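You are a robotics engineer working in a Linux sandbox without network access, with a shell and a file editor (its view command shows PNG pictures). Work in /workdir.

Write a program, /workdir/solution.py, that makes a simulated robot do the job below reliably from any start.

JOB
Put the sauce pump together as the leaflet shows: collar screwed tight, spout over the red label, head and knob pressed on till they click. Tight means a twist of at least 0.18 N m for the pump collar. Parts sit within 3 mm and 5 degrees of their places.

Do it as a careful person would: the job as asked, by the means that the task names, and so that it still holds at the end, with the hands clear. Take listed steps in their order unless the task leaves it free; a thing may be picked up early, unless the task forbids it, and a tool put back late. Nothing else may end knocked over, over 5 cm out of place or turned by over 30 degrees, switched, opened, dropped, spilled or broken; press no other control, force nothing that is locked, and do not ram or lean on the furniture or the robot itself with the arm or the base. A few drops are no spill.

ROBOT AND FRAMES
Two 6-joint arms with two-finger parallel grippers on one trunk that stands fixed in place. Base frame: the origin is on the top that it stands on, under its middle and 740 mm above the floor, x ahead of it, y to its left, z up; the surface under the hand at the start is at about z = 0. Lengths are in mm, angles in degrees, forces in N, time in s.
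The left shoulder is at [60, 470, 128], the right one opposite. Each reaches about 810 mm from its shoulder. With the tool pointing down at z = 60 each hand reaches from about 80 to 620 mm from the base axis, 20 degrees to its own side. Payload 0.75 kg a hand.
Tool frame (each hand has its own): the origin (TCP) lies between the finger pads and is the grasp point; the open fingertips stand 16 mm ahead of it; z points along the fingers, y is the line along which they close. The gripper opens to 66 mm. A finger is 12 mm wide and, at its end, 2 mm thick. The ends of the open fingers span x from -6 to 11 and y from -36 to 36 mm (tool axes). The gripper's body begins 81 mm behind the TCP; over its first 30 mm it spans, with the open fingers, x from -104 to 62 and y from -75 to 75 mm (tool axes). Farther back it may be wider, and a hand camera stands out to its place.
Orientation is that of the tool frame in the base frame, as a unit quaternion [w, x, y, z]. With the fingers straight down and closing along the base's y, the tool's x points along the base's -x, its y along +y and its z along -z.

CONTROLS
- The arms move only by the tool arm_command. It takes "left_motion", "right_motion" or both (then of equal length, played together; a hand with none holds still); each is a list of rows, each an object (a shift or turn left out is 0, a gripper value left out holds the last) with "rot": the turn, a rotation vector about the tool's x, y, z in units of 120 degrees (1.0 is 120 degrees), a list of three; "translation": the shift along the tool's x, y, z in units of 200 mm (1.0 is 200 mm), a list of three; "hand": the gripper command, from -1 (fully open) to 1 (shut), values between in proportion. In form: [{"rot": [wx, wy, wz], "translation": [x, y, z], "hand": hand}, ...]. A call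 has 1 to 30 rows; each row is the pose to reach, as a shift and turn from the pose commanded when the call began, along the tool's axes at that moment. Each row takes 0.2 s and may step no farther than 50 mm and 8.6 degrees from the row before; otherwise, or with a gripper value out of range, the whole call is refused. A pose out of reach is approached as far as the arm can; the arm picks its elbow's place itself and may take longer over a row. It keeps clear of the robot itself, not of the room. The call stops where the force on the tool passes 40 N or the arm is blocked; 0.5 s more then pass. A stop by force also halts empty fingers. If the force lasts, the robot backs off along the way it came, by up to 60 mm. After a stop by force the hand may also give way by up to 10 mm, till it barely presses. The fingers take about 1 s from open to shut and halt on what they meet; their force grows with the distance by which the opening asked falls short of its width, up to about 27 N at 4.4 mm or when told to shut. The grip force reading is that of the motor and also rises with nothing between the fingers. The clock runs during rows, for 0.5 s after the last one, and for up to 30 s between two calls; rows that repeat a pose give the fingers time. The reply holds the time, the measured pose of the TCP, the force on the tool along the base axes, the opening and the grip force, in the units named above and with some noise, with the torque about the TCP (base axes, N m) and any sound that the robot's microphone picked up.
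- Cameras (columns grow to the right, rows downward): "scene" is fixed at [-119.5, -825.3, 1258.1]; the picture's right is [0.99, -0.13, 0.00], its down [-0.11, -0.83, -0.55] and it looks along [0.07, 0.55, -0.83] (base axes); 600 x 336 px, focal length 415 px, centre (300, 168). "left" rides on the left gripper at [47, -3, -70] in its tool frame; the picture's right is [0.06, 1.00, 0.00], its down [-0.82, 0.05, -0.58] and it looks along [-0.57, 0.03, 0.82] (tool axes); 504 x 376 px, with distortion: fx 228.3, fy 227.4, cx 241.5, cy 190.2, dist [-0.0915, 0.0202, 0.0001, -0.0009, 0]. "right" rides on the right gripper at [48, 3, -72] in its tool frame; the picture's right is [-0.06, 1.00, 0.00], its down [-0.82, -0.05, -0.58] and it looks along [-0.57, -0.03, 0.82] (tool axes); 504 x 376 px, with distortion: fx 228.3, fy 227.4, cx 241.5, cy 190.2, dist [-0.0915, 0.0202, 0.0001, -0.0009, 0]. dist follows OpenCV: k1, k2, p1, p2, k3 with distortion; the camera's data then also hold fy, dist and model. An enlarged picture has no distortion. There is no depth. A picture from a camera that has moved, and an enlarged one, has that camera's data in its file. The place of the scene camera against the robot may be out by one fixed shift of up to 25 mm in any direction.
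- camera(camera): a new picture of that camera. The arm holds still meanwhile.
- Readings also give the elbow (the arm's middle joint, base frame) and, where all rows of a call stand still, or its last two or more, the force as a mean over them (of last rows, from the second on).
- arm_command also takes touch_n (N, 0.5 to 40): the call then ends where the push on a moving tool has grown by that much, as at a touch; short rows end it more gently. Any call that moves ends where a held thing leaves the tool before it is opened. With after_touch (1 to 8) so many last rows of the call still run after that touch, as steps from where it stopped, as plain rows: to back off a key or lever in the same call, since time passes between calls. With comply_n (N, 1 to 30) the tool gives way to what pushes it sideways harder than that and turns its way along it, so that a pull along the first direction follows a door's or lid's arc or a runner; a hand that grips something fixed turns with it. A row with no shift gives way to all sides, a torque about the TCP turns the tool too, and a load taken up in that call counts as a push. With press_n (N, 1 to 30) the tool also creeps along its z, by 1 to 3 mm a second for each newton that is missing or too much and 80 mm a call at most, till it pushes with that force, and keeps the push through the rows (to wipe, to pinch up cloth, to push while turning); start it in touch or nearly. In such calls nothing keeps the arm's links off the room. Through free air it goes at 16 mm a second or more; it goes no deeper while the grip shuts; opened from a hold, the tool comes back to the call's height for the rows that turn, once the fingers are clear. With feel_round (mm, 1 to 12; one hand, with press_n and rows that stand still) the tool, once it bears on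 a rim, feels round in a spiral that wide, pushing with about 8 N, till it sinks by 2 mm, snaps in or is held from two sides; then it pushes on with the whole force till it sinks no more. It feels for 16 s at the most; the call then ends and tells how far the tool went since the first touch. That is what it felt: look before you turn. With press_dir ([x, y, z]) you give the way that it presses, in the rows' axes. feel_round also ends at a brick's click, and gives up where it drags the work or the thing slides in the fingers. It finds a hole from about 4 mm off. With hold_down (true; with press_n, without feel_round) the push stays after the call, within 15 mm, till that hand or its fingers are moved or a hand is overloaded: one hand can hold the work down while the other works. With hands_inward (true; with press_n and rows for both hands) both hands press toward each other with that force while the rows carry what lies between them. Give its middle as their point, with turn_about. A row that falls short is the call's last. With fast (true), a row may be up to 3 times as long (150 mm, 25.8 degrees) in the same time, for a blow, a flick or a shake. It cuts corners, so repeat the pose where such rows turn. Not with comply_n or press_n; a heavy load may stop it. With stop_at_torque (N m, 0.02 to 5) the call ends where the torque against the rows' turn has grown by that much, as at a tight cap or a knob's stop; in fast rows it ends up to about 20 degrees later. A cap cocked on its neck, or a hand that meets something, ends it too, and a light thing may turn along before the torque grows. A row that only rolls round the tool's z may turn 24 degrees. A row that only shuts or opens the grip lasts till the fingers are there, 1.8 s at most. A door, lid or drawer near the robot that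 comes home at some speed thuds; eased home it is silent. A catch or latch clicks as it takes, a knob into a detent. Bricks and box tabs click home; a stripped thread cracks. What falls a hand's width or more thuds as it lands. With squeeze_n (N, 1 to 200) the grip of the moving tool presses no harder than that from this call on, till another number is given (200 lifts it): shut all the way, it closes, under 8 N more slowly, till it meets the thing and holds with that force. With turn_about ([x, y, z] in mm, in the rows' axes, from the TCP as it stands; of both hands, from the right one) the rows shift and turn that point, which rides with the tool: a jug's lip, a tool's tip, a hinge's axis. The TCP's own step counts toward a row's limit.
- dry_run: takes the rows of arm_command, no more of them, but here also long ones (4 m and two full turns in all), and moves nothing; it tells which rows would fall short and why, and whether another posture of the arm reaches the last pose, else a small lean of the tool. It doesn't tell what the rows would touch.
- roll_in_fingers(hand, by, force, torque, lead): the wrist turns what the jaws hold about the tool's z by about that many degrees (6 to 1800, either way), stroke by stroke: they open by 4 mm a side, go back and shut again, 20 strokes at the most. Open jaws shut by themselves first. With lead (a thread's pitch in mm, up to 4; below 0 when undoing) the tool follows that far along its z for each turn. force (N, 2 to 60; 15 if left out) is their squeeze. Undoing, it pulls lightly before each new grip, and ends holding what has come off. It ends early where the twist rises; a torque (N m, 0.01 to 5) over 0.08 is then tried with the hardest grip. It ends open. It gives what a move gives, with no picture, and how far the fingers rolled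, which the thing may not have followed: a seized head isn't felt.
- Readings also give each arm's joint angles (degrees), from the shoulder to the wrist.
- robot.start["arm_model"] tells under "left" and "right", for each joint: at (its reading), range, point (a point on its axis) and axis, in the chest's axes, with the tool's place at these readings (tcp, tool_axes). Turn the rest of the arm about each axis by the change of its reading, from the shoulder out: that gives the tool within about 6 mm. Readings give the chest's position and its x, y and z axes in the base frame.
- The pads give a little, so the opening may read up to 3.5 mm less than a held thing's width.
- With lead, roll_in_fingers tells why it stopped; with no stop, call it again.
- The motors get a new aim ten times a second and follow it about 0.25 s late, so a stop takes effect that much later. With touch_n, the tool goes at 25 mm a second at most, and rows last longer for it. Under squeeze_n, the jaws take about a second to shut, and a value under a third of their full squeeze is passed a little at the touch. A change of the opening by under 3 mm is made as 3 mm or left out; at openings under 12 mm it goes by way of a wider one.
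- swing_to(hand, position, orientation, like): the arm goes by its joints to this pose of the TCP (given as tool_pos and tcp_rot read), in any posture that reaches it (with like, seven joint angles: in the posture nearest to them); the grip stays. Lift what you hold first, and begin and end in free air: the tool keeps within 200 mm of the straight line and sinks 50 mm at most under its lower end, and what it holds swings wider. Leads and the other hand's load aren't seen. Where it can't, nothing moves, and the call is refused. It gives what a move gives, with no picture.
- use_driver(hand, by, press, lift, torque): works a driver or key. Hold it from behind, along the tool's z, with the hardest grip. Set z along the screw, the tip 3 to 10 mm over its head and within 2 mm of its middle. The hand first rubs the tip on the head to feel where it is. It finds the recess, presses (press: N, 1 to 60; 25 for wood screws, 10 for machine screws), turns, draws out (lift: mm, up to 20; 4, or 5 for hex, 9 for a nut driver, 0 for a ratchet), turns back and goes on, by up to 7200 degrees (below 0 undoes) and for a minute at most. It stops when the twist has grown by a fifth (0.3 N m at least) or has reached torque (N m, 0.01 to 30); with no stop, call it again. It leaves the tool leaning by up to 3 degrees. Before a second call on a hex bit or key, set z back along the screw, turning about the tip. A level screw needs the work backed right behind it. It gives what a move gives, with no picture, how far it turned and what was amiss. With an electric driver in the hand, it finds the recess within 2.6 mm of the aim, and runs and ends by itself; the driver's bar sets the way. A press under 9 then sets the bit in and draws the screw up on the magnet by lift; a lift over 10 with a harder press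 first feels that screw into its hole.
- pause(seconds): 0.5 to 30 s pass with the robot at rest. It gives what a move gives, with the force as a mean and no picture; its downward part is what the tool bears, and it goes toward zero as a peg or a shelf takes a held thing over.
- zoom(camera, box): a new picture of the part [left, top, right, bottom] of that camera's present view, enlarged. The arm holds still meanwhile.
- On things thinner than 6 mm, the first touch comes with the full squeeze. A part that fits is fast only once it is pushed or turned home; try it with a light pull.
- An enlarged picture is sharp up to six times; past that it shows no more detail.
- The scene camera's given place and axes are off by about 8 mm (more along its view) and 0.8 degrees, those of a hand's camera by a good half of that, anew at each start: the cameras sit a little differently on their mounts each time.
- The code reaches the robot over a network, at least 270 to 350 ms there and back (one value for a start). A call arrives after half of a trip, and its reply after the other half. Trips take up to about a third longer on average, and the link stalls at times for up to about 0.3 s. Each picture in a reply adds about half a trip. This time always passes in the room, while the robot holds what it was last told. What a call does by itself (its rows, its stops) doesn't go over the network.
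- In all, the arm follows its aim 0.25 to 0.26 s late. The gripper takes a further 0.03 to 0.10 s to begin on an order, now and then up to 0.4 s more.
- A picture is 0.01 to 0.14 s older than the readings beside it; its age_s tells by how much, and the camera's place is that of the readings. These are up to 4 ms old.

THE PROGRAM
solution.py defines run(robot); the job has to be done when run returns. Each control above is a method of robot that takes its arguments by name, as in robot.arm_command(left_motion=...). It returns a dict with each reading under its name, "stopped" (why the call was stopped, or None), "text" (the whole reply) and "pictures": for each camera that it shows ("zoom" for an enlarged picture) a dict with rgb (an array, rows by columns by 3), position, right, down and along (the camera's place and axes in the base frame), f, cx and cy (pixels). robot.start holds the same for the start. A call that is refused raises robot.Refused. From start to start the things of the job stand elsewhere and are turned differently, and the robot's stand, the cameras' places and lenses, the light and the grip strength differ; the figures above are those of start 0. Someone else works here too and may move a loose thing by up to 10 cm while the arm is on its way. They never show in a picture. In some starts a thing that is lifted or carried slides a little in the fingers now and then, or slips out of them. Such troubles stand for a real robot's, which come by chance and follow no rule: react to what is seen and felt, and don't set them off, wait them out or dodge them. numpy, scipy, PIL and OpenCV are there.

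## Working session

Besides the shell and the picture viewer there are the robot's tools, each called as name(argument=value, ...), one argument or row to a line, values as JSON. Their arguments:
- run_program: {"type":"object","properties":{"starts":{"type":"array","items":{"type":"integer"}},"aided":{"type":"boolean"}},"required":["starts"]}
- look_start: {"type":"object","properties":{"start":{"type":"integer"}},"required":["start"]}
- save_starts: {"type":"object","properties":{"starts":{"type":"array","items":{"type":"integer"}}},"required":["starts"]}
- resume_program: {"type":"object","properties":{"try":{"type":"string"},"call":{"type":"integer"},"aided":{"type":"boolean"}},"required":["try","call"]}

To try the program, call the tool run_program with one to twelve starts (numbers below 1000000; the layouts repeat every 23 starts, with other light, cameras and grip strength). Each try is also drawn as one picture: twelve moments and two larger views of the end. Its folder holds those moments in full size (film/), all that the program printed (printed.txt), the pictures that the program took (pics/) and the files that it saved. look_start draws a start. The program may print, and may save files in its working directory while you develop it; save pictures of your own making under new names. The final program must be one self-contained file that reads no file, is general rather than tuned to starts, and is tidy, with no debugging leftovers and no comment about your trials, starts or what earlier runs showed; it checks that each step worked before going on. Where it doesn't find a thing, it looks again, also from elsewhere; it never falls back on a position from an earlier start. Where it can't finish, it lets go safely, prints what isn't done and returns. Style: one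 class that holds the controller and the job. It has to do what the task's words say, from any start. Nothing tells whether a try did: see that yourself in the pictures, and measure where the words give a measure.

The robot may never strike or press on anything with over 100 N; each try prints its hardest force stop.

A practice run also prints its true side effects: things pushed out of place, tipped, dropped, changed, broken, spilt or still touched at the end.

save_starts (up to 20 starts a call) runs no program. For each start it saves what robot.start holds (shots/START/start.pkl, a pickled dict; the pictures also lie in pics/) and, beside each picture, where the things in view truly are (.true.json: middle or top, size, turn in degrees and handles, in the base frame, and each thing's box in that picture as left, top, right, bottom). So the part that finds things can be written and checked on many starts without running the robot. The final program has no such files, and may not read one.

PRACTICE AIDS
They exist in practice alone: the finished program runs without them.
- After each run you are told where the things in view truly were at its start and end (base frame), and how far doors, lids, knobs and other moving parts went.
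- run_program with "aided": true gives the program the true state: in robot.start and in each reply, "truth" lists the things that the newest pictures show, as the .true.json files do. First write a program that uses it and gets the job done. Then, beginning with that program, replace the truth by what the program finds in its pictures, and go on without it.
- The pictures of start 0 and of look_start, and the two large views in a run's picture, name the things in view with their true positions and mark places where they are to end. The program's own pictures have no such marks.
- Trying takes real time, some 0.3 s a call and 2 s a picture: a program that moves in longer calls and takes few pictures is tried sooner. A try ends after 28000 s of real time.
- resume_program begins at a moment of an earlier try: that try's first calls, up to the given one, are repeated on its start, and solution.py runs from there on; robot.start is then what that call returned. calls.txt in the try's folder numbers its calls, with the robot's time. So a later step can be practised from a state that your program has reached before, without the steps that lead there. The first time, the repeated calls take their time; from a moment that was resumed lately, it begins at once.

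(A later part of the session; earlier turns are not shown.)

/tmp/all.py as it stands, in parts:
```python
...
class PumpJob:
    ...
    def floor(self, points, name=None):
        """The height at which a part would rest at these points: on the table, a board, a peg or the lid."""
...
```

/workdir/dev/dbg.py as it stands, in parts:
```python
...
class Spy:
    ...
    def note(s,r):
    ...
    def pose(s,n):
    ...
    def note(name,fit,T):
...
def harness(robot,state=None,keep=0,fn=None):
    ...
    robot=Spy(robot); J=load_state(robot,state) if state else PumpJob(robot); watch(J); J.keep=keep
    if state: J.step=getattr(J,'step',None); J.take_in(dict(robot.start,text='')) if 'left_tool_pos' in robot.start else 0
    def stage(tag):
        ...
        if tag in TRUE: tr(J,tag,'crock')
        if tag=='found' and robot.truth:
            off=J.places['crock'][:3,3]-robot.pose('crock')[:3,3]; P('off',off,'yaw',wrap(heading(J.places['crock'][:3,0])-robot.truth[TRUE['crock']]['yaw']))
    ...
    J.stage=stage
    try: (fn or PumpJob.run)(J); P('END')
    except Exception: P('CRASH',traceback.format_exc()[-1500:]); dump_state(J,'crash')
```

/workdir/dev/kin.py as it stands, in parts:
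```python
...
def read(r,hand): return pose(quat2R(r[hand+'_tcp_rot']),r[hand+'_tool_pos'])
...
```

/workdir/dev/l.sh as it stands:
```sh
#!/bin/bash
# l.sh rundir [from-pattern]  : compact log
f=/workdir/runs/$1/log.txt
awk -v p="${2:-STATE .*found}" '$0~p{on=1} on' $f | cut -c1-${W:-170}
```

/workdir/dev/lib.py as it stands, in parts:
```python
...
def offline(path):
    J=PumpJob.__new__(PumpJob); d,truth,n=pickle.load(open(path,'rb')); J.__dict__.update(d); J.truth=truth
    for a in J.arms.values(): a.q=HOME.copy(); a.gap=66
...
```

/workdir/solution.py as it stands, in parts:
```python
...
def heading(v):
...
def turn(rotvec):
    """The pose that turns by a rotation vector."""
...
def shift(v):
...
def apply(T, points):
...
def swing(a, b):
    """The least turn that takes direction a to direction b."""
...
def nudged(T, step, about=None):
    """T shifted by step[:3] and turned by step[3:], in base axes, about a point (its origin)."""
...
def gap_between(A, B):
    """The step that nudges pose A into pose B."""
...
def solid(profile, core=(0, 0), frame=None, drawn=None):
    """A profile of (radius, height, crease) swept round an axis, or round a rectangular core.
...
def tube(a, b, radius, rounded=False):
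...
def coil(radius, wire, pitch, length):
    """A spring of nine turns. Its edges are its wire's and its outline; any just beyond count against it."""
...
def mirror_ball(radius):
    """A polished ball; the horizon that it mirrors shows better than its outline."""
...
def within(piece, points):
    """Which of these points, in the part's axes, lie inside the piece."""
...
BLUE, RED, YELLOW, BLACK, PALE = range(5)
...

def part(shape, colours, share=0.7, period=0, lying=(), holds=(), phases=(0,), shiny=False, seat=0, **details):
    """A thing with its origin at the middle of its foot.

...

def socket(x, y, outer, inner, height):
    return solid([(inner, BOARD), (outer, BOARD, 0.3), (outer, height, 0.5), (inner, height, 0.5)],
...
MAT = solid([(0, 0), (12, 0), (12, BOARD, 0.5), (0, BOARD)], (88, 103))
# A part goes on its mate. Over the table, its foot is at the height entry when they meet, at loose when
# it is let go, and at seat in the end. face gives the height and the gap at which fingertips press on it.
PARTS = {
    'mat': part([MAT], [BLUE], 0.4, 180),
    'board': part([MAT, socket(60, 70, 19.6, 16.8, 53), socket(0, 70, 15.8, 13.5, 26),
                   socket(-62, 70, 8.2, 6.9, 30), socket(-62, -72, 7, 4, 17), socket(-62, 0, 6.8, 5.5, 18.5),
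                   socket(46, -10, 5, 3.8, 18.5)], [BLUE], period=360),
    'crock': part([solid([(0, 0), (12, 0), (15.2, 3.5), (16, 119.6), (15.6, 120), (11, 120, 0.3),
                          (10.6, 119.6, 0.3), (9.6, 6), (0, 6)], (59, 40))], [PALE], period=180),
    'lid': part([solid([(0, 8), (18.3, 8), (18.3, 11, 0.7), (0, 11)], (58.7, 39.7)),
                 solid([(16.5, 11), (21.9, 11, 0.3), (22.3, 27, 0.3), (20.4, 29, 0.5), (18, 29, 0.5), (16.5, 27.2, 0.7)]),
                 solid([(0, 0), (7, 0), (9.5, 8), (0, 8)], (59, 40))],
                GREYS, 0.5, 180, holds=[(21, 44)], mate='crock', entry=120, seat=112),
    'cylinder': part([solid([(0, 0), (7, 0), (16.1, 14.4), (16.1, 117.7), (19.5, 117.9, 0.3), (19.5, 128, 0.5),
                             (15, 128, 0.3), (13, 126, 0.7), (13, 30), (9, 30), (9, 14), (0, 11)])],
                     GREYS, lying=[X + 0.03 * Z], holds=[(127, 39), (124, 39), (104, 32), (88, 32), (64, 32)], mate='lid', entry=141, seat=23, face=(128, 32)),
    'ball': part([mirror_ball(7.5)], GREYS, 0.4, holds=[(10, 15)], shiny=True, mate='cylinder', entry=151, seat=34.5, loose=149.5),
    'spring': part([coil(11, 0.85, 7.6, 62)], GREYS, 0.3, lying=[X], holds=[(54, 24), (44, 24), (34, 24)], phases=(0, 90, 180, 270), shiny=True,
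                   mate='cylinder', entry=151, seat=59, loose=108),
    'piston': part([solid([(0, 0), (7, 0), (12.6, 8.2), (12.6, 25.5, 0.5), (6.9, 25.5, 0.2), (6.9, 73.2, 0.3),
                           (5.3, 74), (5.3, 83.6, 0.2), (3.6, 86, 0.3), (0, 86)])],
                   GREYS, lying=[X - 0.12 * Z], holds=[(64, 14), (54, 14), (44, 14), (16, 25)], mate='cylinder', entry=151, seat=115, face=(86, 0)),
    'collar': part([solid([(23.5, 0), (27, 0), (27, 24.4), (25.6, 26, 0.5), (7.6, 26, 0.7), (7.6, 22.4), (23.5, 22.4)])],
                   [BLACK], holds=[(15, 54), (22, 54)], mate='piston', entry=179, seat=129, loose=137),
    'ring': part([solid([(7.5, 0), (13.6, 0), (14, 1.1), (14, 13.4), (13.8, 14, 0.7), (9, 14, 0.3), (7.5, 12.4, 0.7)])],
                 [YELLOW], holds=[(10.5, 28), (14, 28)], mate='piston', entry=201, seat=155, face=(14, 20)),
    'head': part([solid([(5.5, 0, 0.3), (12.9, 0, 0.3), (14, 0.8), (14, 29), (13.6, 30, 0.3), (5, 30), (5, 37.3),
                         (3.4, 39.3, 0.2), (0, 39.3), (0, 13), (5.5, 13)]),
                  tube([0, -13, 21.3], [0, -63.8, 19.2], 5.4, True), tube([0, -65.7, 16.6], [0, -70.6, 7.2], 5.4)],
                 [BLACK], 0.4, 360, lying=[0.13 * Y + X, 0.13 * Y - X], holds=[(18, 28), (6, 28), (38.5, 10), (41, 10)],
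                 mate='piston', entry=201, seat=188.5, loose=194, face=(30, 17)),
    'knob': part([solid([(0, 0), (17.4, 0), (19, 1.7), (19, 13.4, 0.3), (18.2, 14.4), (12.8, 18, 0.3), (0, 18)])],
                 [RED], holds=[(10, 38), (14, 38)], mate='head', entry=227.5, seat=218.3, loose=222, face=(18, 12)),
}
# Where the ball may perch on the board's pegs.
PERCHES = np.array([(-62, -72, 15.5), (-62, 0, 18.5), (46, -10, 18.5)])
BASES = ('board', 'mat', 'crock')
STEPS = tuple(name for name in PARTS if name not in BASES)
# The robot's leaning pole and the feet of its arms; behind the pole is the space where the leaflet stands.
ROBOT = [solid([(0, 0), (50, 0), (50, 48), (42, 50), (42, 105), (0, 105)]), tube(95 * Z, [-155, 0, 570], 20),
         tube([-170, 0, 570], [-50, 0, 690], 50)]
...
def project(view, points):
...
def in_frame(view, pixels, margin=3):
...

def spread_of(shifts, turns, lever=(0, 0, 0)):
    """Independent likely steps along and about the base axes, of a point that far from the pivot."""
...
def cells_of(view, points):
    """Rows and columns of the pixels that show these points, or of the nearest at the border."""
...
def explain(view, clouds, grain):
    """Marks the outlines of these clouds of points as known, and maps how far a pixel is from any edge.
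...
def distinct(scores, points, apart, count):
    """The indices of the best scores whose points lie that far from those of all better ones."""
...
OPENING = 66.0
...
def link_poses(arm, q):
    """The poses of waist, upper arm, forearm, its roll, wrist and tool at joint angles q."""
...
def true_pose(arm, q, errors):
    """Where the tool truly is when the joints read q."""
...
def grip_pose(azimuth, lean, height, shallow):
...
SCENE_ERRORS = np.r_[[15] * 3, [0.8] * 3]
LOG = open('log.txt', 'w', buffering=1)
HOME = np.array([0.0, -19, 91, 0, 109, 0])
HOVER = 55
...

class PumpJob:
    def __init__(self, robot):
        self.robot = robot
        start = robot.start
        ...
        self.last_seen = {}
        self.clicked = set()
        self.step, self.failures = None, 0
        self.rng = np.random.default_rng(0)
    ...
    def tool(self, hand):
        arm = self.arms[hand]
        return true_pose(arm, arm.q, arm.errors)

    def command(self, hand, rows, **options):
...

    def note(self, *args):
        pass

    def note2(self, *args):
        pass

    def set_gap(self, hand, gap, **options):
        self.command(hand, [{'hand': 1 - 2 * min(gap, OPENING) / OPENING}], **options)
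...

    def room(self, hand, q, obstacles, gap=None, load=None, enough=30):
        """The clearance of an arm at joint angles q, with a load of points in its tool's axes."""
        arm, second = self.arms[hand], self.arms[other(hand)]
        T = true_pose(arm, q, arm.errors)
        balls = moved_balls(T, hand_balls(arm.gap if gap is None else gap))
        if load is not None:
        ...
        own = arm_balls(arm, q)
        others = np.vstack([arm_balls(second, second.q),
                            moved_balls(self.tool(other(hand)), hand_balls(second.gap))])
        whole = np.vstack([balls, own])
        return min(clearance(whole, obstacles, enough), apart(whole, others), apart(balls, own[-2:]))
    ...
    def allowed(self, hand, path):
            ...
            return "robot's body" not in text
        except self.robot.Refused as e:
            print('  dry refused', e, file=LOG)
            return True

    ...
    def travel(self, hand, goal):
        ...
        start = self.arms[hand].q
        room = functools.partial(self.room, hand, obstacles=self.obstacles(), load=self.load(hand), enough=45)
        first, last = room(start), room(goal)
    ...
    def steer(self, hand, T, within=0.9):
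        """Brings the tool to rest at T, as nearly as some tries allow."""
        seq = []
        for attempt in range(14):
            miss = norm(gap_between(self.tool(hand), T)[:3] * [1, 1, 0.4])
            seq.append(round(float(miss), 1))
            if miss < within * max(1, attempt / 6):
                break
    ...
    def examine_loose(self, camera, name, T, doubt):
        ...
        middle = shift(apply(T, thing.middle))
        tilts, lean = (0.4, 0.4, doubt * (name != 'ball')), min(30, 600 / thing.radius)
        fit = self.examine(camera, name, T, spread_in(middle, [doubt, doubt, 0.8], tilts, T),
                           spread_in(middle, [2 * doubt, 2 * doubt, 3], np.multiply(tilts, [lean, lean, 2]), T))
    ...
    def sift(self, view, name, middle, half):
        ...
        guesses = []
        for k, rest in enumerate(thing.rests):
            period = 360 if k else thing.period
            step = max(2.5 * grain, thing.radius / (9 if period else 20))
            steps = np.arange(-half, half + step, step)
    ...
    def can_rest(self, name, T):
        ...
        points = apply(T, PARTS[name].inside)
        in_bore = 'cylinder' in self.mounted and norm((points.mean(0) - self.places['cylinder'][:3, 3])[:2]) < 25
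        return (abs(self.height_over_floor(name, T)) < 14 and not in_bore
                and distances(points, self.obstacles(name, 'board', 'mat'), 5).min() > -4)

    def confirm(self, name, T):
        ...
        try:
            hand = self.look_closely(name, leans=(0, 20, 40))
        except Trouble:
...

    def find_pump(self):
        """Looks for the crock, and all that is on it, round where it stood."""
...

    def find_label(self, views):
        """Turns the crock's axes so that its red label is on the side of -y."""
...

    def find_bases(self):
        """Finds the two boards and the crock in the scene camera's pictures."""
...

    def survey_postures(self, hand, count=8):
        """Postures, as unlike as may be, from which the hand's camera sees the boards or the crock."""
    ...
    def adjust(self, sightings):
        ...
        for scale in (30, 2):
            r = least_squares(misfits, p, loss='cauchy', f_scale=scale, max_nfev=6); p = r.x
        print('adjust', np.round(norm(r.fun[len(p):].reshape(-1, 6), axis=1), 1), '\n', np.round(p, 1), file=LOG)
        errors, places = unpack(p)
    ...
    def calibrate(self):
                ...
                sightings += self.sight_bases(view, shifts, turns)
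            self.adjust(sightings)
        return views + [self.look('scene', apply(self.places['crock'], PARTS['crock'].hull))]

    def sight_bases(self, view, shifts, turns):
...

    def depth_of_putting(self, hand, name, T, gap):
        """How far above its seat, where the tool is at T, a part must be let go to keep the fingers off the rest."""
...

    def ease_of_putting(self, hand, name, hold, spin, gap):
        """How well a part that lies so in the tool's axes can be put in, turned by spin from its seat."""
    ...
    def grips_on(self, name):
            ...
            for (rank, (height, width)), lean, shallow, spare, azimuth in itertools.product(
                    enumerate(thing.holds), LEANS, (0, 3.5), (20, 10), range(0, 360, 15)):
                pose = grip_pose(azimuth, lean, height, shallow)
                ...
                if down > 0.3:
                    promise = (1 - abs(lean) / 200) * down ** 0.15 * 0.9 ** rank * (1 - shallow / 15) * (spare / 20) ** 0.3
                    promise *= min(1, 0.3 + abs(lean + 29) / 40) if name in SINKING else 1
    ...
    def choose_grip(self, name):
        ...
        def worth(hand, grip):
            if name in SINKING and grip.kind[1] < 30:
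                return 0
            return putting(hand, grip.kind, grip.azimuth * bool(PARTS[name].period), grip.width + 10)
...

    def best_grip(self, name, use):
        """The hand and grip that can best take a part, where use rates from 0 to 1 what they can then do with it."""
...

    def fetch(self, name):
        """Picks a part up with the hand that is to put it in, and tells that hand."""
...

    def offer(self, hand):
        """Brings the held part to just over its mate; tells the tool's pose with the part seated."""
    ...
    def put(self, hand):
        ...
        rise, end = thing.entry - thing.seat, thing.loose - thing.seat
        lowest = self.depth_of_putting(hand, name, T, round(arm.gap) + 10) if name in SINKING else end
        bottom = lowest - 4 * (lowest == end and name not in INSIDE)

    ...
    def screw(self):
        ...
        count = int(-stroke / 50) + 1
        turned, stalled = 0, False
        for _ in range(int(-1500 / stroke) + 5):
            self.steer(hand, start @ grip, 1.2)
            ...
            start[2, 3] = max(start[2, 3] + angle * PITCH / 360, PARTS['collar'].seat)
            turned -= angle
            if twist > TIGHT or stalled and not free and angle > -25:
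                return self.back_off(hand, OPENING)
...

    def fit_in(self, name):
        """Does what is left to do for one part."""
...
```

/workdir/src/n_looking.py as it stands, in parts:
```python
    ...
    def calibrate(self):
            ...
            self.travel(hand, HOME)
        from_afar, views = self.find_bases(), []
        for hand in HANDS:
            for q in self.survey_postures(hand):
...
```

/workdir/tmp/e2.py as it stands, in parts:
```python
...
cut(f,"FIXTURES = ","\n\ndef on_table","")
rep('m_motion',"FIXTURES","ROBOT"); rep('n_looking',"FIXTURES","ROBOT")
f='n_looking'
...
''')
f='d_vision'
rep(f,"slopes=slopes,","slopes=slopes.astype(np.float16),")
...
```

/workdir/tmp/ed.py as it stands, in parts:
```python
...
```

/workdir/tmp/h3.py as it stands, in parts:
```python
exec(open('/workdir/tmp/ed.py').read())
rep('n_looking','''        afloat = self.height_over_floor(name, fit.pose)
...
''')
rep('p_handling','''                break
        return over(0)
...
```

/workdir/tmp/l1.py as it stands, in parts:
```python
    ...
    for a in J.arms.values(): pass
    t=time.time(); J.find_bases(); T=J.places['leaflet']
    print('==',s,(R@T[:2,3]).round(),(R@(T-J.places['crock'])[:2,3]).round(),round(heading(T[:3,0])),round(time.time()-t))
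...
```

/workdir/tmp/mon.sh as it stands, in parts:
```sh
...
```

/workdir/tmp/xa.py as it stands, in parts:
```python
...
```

```bash
cd /workdir && cp -r src tmp/src_ctx6 && cat > tmp/e1.py <<'E'
exec(open('/workdir/tmp/ed.py').read())
# other arm at home while planning
cut('m_motion','    def room(self','        T = true_pose(arm, q, arm.errors)\n        balls','''    def room(self, hand, q, obstacles, gap=None, load=None, enough=30, beside=HOME):
        """The clearance of an arm at joint angles q, with a load of points in its tool's axes.

        beside are the joint angles of the other arm."""
        arm, second = self.arms[hand], self.arms[other(hand)]
''')
rep('m_motion','''        others = np.vstack([arm_balls(second, second.q),
                            moved_balls(self.tool(other(hand)), hand_balls(second.gap))])
''','''        others = np.vstack([arm_balls(second, beside),
                            moved_balls(link_poses(second, beside)[-1], hand_balls(OPENING))])
''')
rep('m_motion','''load=self.load(hand), enough=45)''','''load=self.load(hand), enough=45,
                                 beside=self.arms[other(hand)].q)''')
rep('m_motion','''        arm = self.arms[hand]
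        inward =''','''        arm = self.arms[hand]
        self.rest(other(hand))
        inward =''')
rep('m_motion','''        except self.robot.Refused as e:
            print('  dry refused', e, file=LOG)
''','''        except self.robot.Refused:
            print('  dry refused', file=LOG)
''')
rep('m_motion','''    def note(self, *args):
        pass

    def note2(self, *args):
        pass

''','')
rep('m_motion',"        seq = []\n","        seq = []  # dev\n")
rep('m_motion',"seq.append(round(float(miss), 1))\n","seq.append(round(float(miss), 1))  # dev\n")
rep('m_motion',"LOG = open('log.txt', 'w', buffering=1)\n","LOG = open('log.txt', 'w', buffering=1)  # dev\n")
rep('m_motion',"class PumpJob:\n","class PumpJob:\n    note = note2 = stage = lambda *args: None  # dev\n")
# bases
cut('n_looking','    def find_bases(self)','    def survey_postures','''    def find_base(self, view, name):
        """Finds one of the big things in a view of the scene camera, and tells its fit."""
        guesses = [guess for middle in TILES - 110 * X * (name == 'leaflet')
                   for guess in self.sift(view, name, middle, TILE / 2)
                   if all(norm((guess[1] - T)[:2, 3]) > 120 for n, T in self.places.items() if n in BASES and n != name)]
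        fits = []
        for _, T in sorted(guesses, key=lambda guess: -guess[0])[:10]:
            if len(fits) < 3 or max(fit.belief for fit in fits) < 0.7:
                fits.append(self.examine('scene', name, T, spread_of(9, [1, 1, 4])))
        print(name, np.round([f.belief for f in fits], 2), file=LOG)
        fit = max(fits, key=lambda fit: fit.belief)
        if fit.belief < FOUND:
            raise Trouble(f'the {name} is nowhere to be seen')
        self.places[name] = grounded(fit)
        return fit

''')
rep('n_looking','''        from_afar, views = self.find_bases(), []
''','''        scene, views = self.look('scene'), []
        from_afar = [(fit.view, name, fit) for name in BASES for fit in [self.find_base(scene, name)]]
        leaflet = self.find_base(scene, 'leaflet')
''')
rep('n_looking','''            self.adjust(sightings)
        return views''','''            self.adjust(sightings)
        self.places['leaflet'] = grounded(leaflet, self.eye('scene', None) @ inv(leaflet.view.pose))
        return views''')
rep('d_vision','def spread_of(','''def grounded(fit, correction=np.eye(4)):
    """The pose, level on the table, that looks most like a fit; correction is that of its camera's pose."""
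    eye, T = (correction @ fit.view.pose)[:3, 3], correction @ fit.pose
    foot = eye + (T[:3, 3] - eye) * eye[2] / (eye[2] - T[2, 3])
    return shift(foot) @ turn(Z * heading(T[:3, 0]))


def spread_of(''')
rep('n_looking',"r = least_squares(misfits, p, loss='cauchy', f_scale=scale, max_nfev=6); p = r.x","p = least_squares(misfits, p, loss='cauchy', f_scale=scale, max_nfev=6).x")
rep('n_looking',"norm(r.fun[len(p):]","norm(misfits(p)[len(p):]")
# loose fits
rep('n_looking','''        tilts, lean = (0.4, 0.4, doubt * (name != 'ball')), min(30, 600 / thing.radius)
''','''        tall = thing.middle[2] * T[2, 2] > 25
        tilts, lean = (0.4, 0.4, doubt * (name != 'ball')), 4 if tall else min(30, 600 / thing.radius)
''')
rep('n_looking','''        in_bore = 'cylinder' in self.mounted and norm((points.mean(0) - self.places['cylinder'][:3, 3])[:2]) < 25
        return (abs(self.height_over_floor(name, T)) < 14 and not in_bore
''','''        taken = any(norm((points.mean(0) - apply(P, PARTS[n].inside.mean(0)))[:2]) < 14
                    for n, P in self.places.items() if n in STEPS[1:] and n != name)
        return (abs(self.height_over_floor(name, T)) < 14 and not taken
''')
rep('n_looking',"hand = self.look_closely(name, leans=(0, 20, 40))","hand = self.look_closely(name, axes=3, leans=(0, 20, 40))")
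rep('n_looking',"        for k, rest in enumerate(thing.rests):\n            period = 360 if k else thing.period\n",
"        for rest in thing.rests + thing.fallen * (name in self.dropped):\n            period = thing.period if abs(rest[2, 2]) > 0.9 else 360\n")
rep('m_motion',"        self.clicked = set()\n","        self.clicked, self.dropped = set(), set()\n")
cut('c_parts','def part(','def socket','''def part(shape, colours, share=0.7, period=0, lying=(), fallen=(), holds=(), seat=0, **details):
    """A thing with its origin at the middle of its foot.

    share of it has one of the colours; it looks the same after a turn by period degrees (0: any);
    lying lists the directions in it that point up when it lies, fallen those that may after a fall;
    holds are its round places for the fingers, best first, as (height, width)."""
    hull = np.vstack([piece.points for piece in shape])
    middle = (hull.min(0) + hull.max(0)) / 2
    inside = np.random.default_rng(0).uniform(shape[0].points.min(0), shape[0].points.max(0), (3000, 3))

    def rest(up):
        T = swing(up, Z) @ shift(-middle)
        return shift(-Z * apply(T, hull)[:, 2].min()) @ T

    return SimpleNamespace(shape=shape, colours=colours, share=share, period=period, holds=holds, seat=seat,
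                           rests=[rest(up) for up in (Z, *lying)], fallen=[rest(up) for up in fallen],
                           hull=hull, middle=middle, radius=norm(hull - middle, axis=1).max(),
                           inside=inside[within(shape[0], inside)][:100],
                           **{'phases': [0], 'shiny': False, 'loose': seat, 'push': 4, **details})


''')
cut('c_parts','# A part goes on its mate.','# Where the ball may perch','''# A part goes on its mate. Over the table, its foot is at the height entry when they meet, at loose when
# it is let go, and at seat in the end; the hand aims lower than loose by push.
# face gives the height and the gap at which fingertips press on it.
PARTS = {
    'mat': part([MAT], [BLUE], 0.4, 180),
    'board': part([MAT, socket(60, 70, 19.6, 16.8, 53), socket(0, 70, 15.8, 13.5, 26),
                   socket(-62, 70, 8.2, 6.9, 30), socket(-62, -72, 7, 4, 17), socket(-62, 0, 6.8, 5.5, 18.5),
                   socket(46, -10, 5, 3.8, 18.5)], [BLUE], period=360),
    'leaflet': part([solid([(0, 0), (2, 0), (2, 4), (0, 4)], (208, 146.5),
                           shift([0, -96.5, 0]) @ turn(63 * X) @ shift([0, 148.5, -4]))], [PALE], 0.6, 360),
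    'crock': part([solid([(0, 0), (12, 0), (15.2, 3.5), (16, 119.6), (15.6, 120), (11, 120, 0.3),
                          (10.6, 119.6, 0.3), (9.6, 6), (0, 6)], (59, 40))], [PALE], period=180),
    'lid': part([solid([(0, 8), (18.3, 8), (18.3, 11, 0.7), (0, 11)], (58.7, 39.7)),
                 solid([(16.5, 11), (21.9, 11, 0.3), (22.3, 27, 0.3), (20.4, 29, 0.5), (18, 29, 0.5),
                        (16.5, 27.2, 0.7)]),
                 solid([(0, 0), (7, 0), (9.5, 8), (0, 8)], (59, 40))],
                GREYS, 0.5, 180, holds=[(21, 44)], mate='crock', entry=120, seat=112),
    'cylinder': part([solid([(0, 0), (7, 0), (16.1, 14.4), (16.1, 117.7), (19.5, 117.9, 0.3), (19.5, 128, 0.5),
                             (15, 128, 0.3), (13, 126, 0.7), (13, 30), (9, 30), (9, 14), (0, 11)])],
                     GREYS, lying=[X + 0.03 * Z], holds=[(127, 39), (124, 39), (104, 32), (88, 32), (64, 32)],
                     mate='lid', entry=141, seat=23, loose=28, push=0, face=(128, 32)),
    'ball': part([mirror_ball(7.5)], GREYS, 0.4, holds=[(10, 15)], shiny=True,
                 mate='cylinder', entry=151, seat=34.5, loose=149.5, push=0),
    'spring': part([coil(11, 0.85, 7.6, 62)], GREYS, 0.3, lying=[X], holds=[(54, 24), (44, 24), (34, 24)],
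                   phases=(0, 90, 180, 270), shiny=True, mate='cylinder', entry=151, seat=59, loose=108, push=0),
    'piston': part([solid([(0, 0), (7, 0), (12.6, 8.2), (12.6, 25.5, 0.5), (6.9, 25.5, 0.2), (6.9, 73.2, 0.3),
                           (5.3, 74), (5.3, 83.6, 0.2), (3.6, 86, 0.3), (0, 86)])],
                   GREYS, lying=[X - 0.12 * Z], holds=[(64, 14), (54, 14), (44, 14), (16, 25)],
                   mate='cylinder', entry=151, seat=115, face=(86, 0)),
    'collar': part([solid([(23.5, 0), (27, 0), (27, 24.4), (25.6, 26, 0.5), (7.6, 26, 0.7), (7.6, 22.4),
                           (23.5, 22.4)])],
                   [BLACK], fallen=[-Z, X], holds=[(15, 54), (22, 54), (10, 54)],
                   mate='piston', entry=179, seat=129, loose=137),
    'ring': part([solid([(7.5, 0), (13.6, 0), (14, 1.1), (14, 13.4), (13.8, 14, 0.7), (9, 14, 0.3),
                         (7.5, 12.4, 0.7)])],
                 [YELLOW], fallen=[X], holds=[(10.5, 28), (14, 28)], mate='piston', entry=201, seat=155, face=(14, 20)),
    'head': part([solid([(5.5, 0, 0.3), (12.9, 0, 0.3), (14, 0.8), (14, 29), (13.6, 30, 0.3), (5, 30), (5, 37.3),
                         (3.4, 39.3, 0.2), (0, 39.3), (0, 13), (5.5, 13)]),
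                  tube([0, -13, 21.3], [0, -63.8, 19.2], 5.4, True), tube([0, -65.7, 16.6], [0, -70.6, 7.2], 5.4)],
                 [BLACK], 0.4, 360, lying=[0.13 * Y + X, 0.13 * Y - X], holds=[(18, 28), (6, 28), (38.5, 10), (41, 10)],
                 mate='piston', entry=201, seat=188.5, loose=194, face=(30, 17)),
    'knob': part([solid([(0, 0), (17.4, 0), (19, 1.7), (19, 13.4, 0.3), (18.2, 14.4), (12.8, 18, 0.3), (0, 18)])],
                 [RED], fallen=[-Z, X], holds=[(10, 38), (14, 38), (6, 38)],
                 mate='head', entry=227.5, seat=218.3, loose=222, face=(18, 12)),
}
''')
# putting
cut('o_planning','    def depth_of_putting','    def ease_of_putting','''    def depth_of_putting(self, name, T, gap):
        """How far above its seat, where the tool is at T, a part must be let go to keep the fingers off the rest."""
        thing = PARTS[name]
        balls = moved_balls(T, np.vstack([hand_balls(gap + wider) for wider in (0, 4, 8, 12)]))
        pump = [(PARTS[n].shape, self.places[n]) for n in self.mounted]
        for height in np.arange(thing.loose, thing.entry, 1.5) - thing.seat:
            if clearance(balls + [0, 0, height, 0], pump, 3) > 2:
                return height
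        return thing.entry - thing.seat

''')
rep('p_handling',"self.depth_of_putting(hand, name, T, round(arm.gap) + 10)","self.depth_of_putting(name, T, round(arm.gap))")
rep('p_handling',"bottom = lowest - 4 * (lowest == end and name not in INSIDE)","bottom = lowest - thing.push * (lowest == end)")
rep('o_planning',"enumerate(thing.holds), LEANS, (0, 3.5)","enumerate(thing.holds), range(-165, 181, 15), (0, 3.5)")
rep('o_planning',"promise = (1 - abs(lean) / 200) *","promise = (1 - min(abs(lean), 120) / 200) *")
rep('o_planning',"            if name in SINKING and grip.kind[1] < 30:\n","            if name in SINKING and grip.kind[1] < 30 or abs(grip.kind[0]) > 90:\n")
rep('o_planning','    def best_grip(self','''    def clear_spots(self, name):
        """Some places near the crock, with nothing known or seen about them, where a part can be set down."""
        if name == 'ball':
            return apply(self.places['board'], PERCHES[:1])
        view, crock = self.look('scene'), self.places['crock'][:3, 3]
        explain(view, self.known_bodies(view, None), norm(crock - view.pose[:3, 3]) / view.f)
        cells = cells_of(view, SPOTS)
        room = np.minimum(view.calm[cells] + 20, distances(SPOTS + 10 * Z, self.obstacles(name), 100))
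        room *= view.unknown[cells] & in_frame(view, project(view, SPOTS))
        spots = SPOTS[room > PARTS[name].radius + 10]
        worth = room[room > PARTS[name].radius + 10] - norm(spots - crock, axis=1) / 4
        return spots[distinct(worth, spots, 70, 5)]

    def resting_place(self, hand, name, hold, gap, spots):
        """How well, and in what pose, a part that lies so in the tool's axes can be set down on one of the spots."""
        thing = PARTS[name]
        spins = [0] if thing.period else heading(inv(hold)[:3, 1]) + np.array([90, -90])
        best = (0, None)
        for rest, spin in itertools.product(thing.rests + thing.fallen, spins):
            promise = 0.6 + 0.4 * rest[2, 2] - 0.3 * (name in SINKING and rest[2, 2] > 0.9 and self.failures > 3)
            for (rank, spot), yaw in itertools.product(enumerate(spots), range(0, 360, 45)):
                if 0.8 * promise * 0.95 ** rank > best[0]:
                    T = shift(spot) @ turn(Z * yaw) @ rest @ turn(Z * spin)
                    worth = promise * 0.95 ** rank * self.ease_of_taking(hand, name, T @ inv(hold), gap)
                    best = max(best, (worth * self.whim(), T), key=lambda option: option[0])
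        return best

    def choose_grip_to_shift(self, name):
        """The hand and grip that can best set a part down elsewhere, as nearly upright as may be."""
        spots = self.clear_spots(name)

        @functools.lru_cache(maxsize=None)
        def setting(hand, kind, azimuth, gap):
            return self.resting_place(hand, name, inv(grip_pose(azimuth, *kind)), gap, spots)[0]

        return self.best_grip(name, lambda hand, grip: setting(
            hand, grip.kind, grip.azimuth * bool(PARTS[name].period), grip.width + 10))

    def best_grip(self''')
rep('o_planning'," - 0.3 * (name in SINKING and rest[2, 2] > 0.9 and self.failures > 3)","")
cut('p_handling','    def fetch(self','    def offer(self','''    def set_down(self, hand):
        """Sets the held part down on a clear spot."""
        arm = self.arms[hand]
        name = arm.held
        worth, T = self.resting_place(hand, name, arm.hold, round(arm.gap) + 10, self.clear_spots(name))
        if worth <= 0:
            raise Trouble(f'there is no place to set the {name} down')
        print('set down', name, T[:3, 3], T[2, 2], worth, file=LOG)
        self.go(hand, shift(HOVER * Z) @ T @ inv(arm.hold))
        self.see_hold(hand)
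        there = T @ inv(arm.hold)
        self.slide(hand, shift(8 * Z) @ there, 5)
        self.steer(hand, shift(8 * Z) @ there, 1.5)
        self.glide(hand, shift(-2 * Z) @ there, 2, touching=True)
        self.places[name], arm.held = T, None
        self.slide(hand, self.tool(hand), touching=True)
        self.back_off(hand, arm.gap + 12)

    def fetch(self, name):
        """Picks a part up with the hand that is to put it in, and tells that hand.

        A part that lies badly for that is first set down elsewhere."""
        for _ in range(7):
            direct = self.choose_grip(name)
            grip = direct or self.choose_grip_to_shift(name)
            if not grip:
                raise Trouble(f'no hand can take the {name} where it lies', name)
            print('grip', name, grip.hand, grip.kind, grip.gap, round(grip.worth, 2), '' if direct else 'SHIFT', file=LOG)
            if self.hover(name, grip):
                self.take(name, grip)
                if direct:
                    return grip.hand
                self.set_down(grip.hand)
        raise Trouble(f'no grip on the {name} holds good')

''')
rep('p_handling',"        turned, stalled = 0, False\n","        stalled = False\n        turned = 0  # dev\n")
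rep('p_handling',"            turned -= angle\n","            turned -= angle  # dev\n")
cut('q_job','    def fit_in(self',None,'''    def fit_in(self):
        """Does what is left to do for the part whose turn it is."""
        name = self.step
        if name not in self.mounted:
            hand = self.holder()
            if hand and self.failures in (3, 5):
                hand = self.set_down(hand)
            if not hand and name not in self.places:
                self.find([name], 10)
                if name not in self.places:
                    self.dropped.add(name)
                    raise Trouble(f'the {name} is nowhere to be seen')
            self.put(hand or self.fetch(name))
        self.finish(name)

    def holder(self):
        return next((hand for hand, arm in self.arms.items() if arm.held), None)

    def recover(self, trouble):
        """Brings the hands clear and what is known up to date after a step has gone wrong."""
        for hand, arm in self.arms.items():
            self.set_gap(hand, 0 if arm.held else min(arm.gap + 10, OPENING))
            if arm.held and arm.gap < 4:
                self.dropped.add(arm.held)
                self.last_seen[arm.held], arm.held = self.tool(hand)[:3, 3], None
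                self.set_gap(hand, OPENING)
            if self.room(hand, arm.q, self.obstacles(), load=self.load(hand)) < 10:
                self.glide(hand, shift(30 * Z) @ self.tool(hand) if arm.held else self.tool(hand) @ shift(-30 * Z))
        lost = getattr(trouble, 'lost', None)
        if lost in STEPS and lost in self.places:
            self.last_seen[lost] = self.places.pop(lost)[:3, 3]
            self.mounted = [name for name in self.mounted if name != lost]
        if lost:
            self.find_bases_again()

    def attempt(self, action, step=None):
        """Tries an action some times, setting right in between what has gone wrong. Tells whether it worked."""
        self.step, trouble = step, None
        for self.failures in range(7):
            try:
                if trouble:
                    self.recover(trouble)
                action()
                self.stage(step or action.__name__)
                return True
            except (Trouble, ValueError, self.robot.Refused) as error:
                trouble = error
                print('TROUBLE', error, '' if isinstance(error, Trouble) else __import__('traceback').format_exc()[-900:], file=LOG)
                self.stage('trouble')
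        print(f'Given up: {trouble}.')
        return False

    def survey(self):
        self.find_label(self.calibrate())
        self.find(STEPS)

    def clear_away(self):
        if self.holder():
            self.set_down(self.holder())
        for hand in HANDS:
            self.rest(hand)

    def run(self):
        to_do = list(STEPS)
        if self.attempt(self.survey):
            while to_do and self.attempt(self.fit_in, to_do[0]):
                del to_do[0]
        self.attempt(self.clear_away)
        print('Not done: ' + ', '.join(to_do) if to_do else 'The pump is put together.')
''')
cut('n_looking','    def find_pump(self','    def find_label','''    def find_bases_again(self):
        """Looks for the boards and the pump round where they stood."""
        for hand in HANDS:
            self.rest(hand)
        for name in ('board', 'mat', 'lid' if self.mounted else 'crock'):
            T, fits = self.places[name], []
            for step in itertools.product((0, -65, 65), (0, -65, 65), [0]):
                if not any(fit.belief > CERTAIN for fit in fits):
                    fits.append(self.examine('scene', name, shift(step) @ T, spread_of([20, 20, 0.5], [0.3, 0.3, 8]),
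                                             ignoring=STEPS))
            fit = max(fits, key=lambda fit: fit.belief)
            step = gap_between(T, fit.pose) * [1, 1, 0, 0, 0, 1]
            if fit.belief > FOUND and norm(step) > 6:
                print('MOVED', name, step, file=LOG)
                if name in ('crock', 'lid'):
                    self.move_pump(step, T[:3, 3])
                else:
                    self.places[name] = nudged(T, step)

''')
E
python3 tmp/e1.py && cat > dev/build.py <<'E'
import glob,sys,re
def source(): return ''.join(open(f).read() for f in sorted(glob.glob('/workdir/src/*.py')))
def final():
    keep=[l for l in source().splitlines() if not re.search(r'file=LOG|# dev$|self\.(note|note2|stage)\(',l)]
    return '\n'.join(keep)+'\n\n\ndef run(robot):\n    PumpJob(robot).run()\n'
if __name__=='__main__':
    if sys.argv[1:]==['final']: s=final()
    else:
        s=source()
        for f in sys.argv[1:]: s+='\n'+open(f).read()
    compile(s,'solution.py','exec'); open('/workdir/solution.py','w').write(s); print(len(s.splitlines()),'lines')
E
python3 - <<'E'
s=open('/workdir/dev/dbg.py').read()
s=s.replace("if tag=='found' and robot.truth","if tag=='survey' and robot.truth")
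s=s.replace("    try: (fn or PumpJob.run)(J); P('END')","""    def resume(J):
        first=0 if J.step is None else STEPS.index(J.step)+('trouble' not in state)
        for name in STEPS[first:]:
            if not J.attempt(J.fit_in,name): break
        J.attempt(J.clear_away)
    try: (fn or (resume if state else PumpJob.run))(J); P('END')""")
s=s.replace("J.step=getattr(J,'step',None);","J.dropped=getattr(J,'dropped',set());")
open('/workdir/dev/dbg.py','w').write(s)
E
sed -i "s/STATE .\*found/STATE .*survey/" dev/l.sh
sed -i "s/J.__dict__.update(d); J.truth=truth/J.__dict__.update(d); J.truth=truth; J.dropped=getattr(J,'dropped',set())/" dev/lib.py
sed -i 's/t=time.time(); J.find_bases();/t=time.time(); v=J.look("scene"); [J.find_base(v,n) for n in (*BASES,"leaflet")];/' tmp/l1.py; python3 tmp/l1.py 16 18 39 2>&1 | tail -20
```

```text
board [0.62 0.11 0.06 0.3  0.57 0.57 0.19 0.06 0.09 0.04]
mat [0.69 0.77 0.27]
crock [0.26 0.57 0.17 0.28 0.26 0.28 0.2  0.28 0.25 0.28]
leaflet [0.52 0.26 0.55 0.83]
== 16 [-162.  255.] [-272.  343.] 53 26
board [0.66 0.6  0.36 0.28 0.28 0.17 0.11 0.2  0.07 0.05]
mat [0.76 0.78 0.76]
crock [0.71 0.25 0.23]
leaflet [0.63 0.63 0.39 0.42 0.36 0.38 0.3  0.37 0.29 0.28]
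== 18 [-96. 329.] [-221.  391.] 48 28
board [0.69 0.29 0.63 0.64 0.07 0.06 0.42 0.07 0.25 0.05]
mat [0.64 0.26 0.25 0.26 0.75]
crock [0.29 0.64 0.28 0.27 0.27 0.22 0.35 0.17 0.18 0.2 ]
leaflet [0.78 0.78 0.33]
== 39 [-143.  261.] [-263.  338.] 53 28
```

```bash
cd /workdir && cat > tmp/g1.py <<'E'
import sys,time; sys.path.insert(0,'dev')
from lib import *
J=offline('runs/029_start37/state_336_spring.pkl')
J.reaches=lambda *a:True
J.clear_spots=lambda n: np.array([[120,-140,0.],[300,-100,0],[200,-100,0]])
def show(g): return g and (g.hand,g.kind,g.azimuth,round(g.worth,2))
for name in ('knob','collar','ring'):
    base=J.places[name].copy()
    for k,rest in enumerate(PARTS[name].rests+PARTS[name].fallen):
        J.places[name]=shift([*base[:2,3],J.floor(base[None,:3,3])[0]])@turn(Z*70)@rest
        for it in range(3):
            t=time.time(); g=J.choose_grip(name); print(name,k,it,'direct',show(g),round(time.time()-t))
            if g: break
            t=time.time(); g=J.choose_grip_to_shift(name); print('   shift',show(g),round(time.time()-t))
            if not g: break
            del J.places[name]
            w,T=J.resting_place(g.hand,name,inv(g.pose),g.width+10,J.clear_spots(name)); print('   to',round(w,2),T[:3,3],T[2,2].round(1)); J.places[name]=T
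    J.places[name]=base
E
python3 tmp/g1.py
```

```text
knob 0 0 direct None 8
   shift ('right', (-15, 10, 0), 15, np.float64(0.87)) 0
   to 0.95 [ 120. -140.    0.] 1.0
knob 0 1 direct ('left', (-15, 10, 0), 225, np.float64(0.82)) 0
knob 1 0 direct None 5
   shift ('right', (150, 6, 0), 120, np.float64(0.18)) 5
   to 0.2 [ 120. -140.   18.] -1.0
knob 1 1 direct None 8
   shift ('right', (150, 6, 0), 75, np.float64(0.18)) 9
   to 0.19 [ 120. -140.   18.] -1.0
knob 1 2 direct None 8
   shift ('right', (150, 6, 0), 165, np.float64(0.18)) 9
   to 0.19 [ 120. -140.   18.] -1.0
knob 2 0 direct None 2
   shift ('right', (-105, 10, 0), 0, np.float64(0.27)) 1
   to 0.58 [ 129.   -140.     18.35] 0.0
knob 2 1 direct ('left', (-75, 10, 0), 15, np.float64(0.56)) 0
collar 0 0 direct None 11
   shift ('right', (0, 15, 0), 60, np.float64(0.95)) 0
   to 0.94 [ 120. -140.    0.] 1.0
collar 0 1 direct ('left', (-15, 15, 0), 180, np.float64(0.86)) 0
collar 1 0 direct None 7
   shift ('right', (150, 15, 0), 30, np.float64(0.21)) 5
   to 0.19 [ 120. -140.   26.] -1.0
collar 1 1 direct None 11
   shift ('right', (150, 15, 0), 165, np.float64(0.22)) 9
   to 0.51 [ 290.81 -109.19   26.08] 0.0
collar 1 2 direct ('left', (-30, 15, 0), 0, np.float64(0.62)) 0
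collar 2 0 direct None 5
   shift ('right', (-75, 15, 0), 15, np.float64(0.34)) 2
   to 0.57 [ 133.   -140.     26.08] 0.0
collar 2 1 direct ('left', (-75, 15, 0), 0, np.float64(0.45)) 2
ring 0 0 direct ('left', (0, 10.5, 0), 0, np.float64(0.96)) 0
ring 1 0 direct ('left', (-60, 10.5, 0), 0, np.float64(0.62)) 0
```

```bash
cd /workdir && python3 - <<'E'
exec(open('/workdir/tmp/ed.py').read())
rep('o_planning',"heading(inv(hold)[:3, 1]) + np.array([90, -90])","np.array([90, -90]) - heading(inv(hold)[:3, 1])")
s=open('tmp/g1.py').read()
s=s.replace("for name in ('knob','collar','ring'):\n","for name,st in (('knob','707_head'),('collar','379_piston')):\n    J.places.update(offline(f'runs/029_start37/state_{st}.pkl').places); J.mounted=list(STEPS[:STEPS.index(name)])\n")
open('tmp/g1.py','w').write(s)
E
python3 tmp/g1.py
```

```text
knob 0 0 direct ('right', (-30, 10, 0), 0, np.float64(0.78)) 1
knob 1 0 direct None 5
   shift ('right', (150, 6, 0), 105, np.float64(0.18)) 5
   to 0.55 [ 129.   -140.     18.35] 0.0
knob 1 1 direct ('right', (45, 10, 0), 105, np.float64(0.7)) 0
knob 2 0 direct ('right', (-90, 10, 0), 345, np.float64(0.43)) 0
collar 0 0 direct ('right', (-30, 15, 0), 60, np.float64(0.78)) 1
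collar 1 0 direct None 7
   shift ('right', (150, 15, 0), 30, np.float64(0.21)) 5
   to 0.55 [ 133.   -140.     26.08] 0.0
collar 1 1 direct ('right', (-30, 15, 0), 210, np.float64(0.66)) 0
collar 2 0 direct ('right', (-75, 15, 0), 15, np.float64(0.56)) 0
```

```bash
cd /workdir && python3 dev/build.py dev/dbg.py tmp/xa.py && cp solution.py tmp/sol_034.py && pgrep -f mon.sh
```

```text
2168 lines
6558
```

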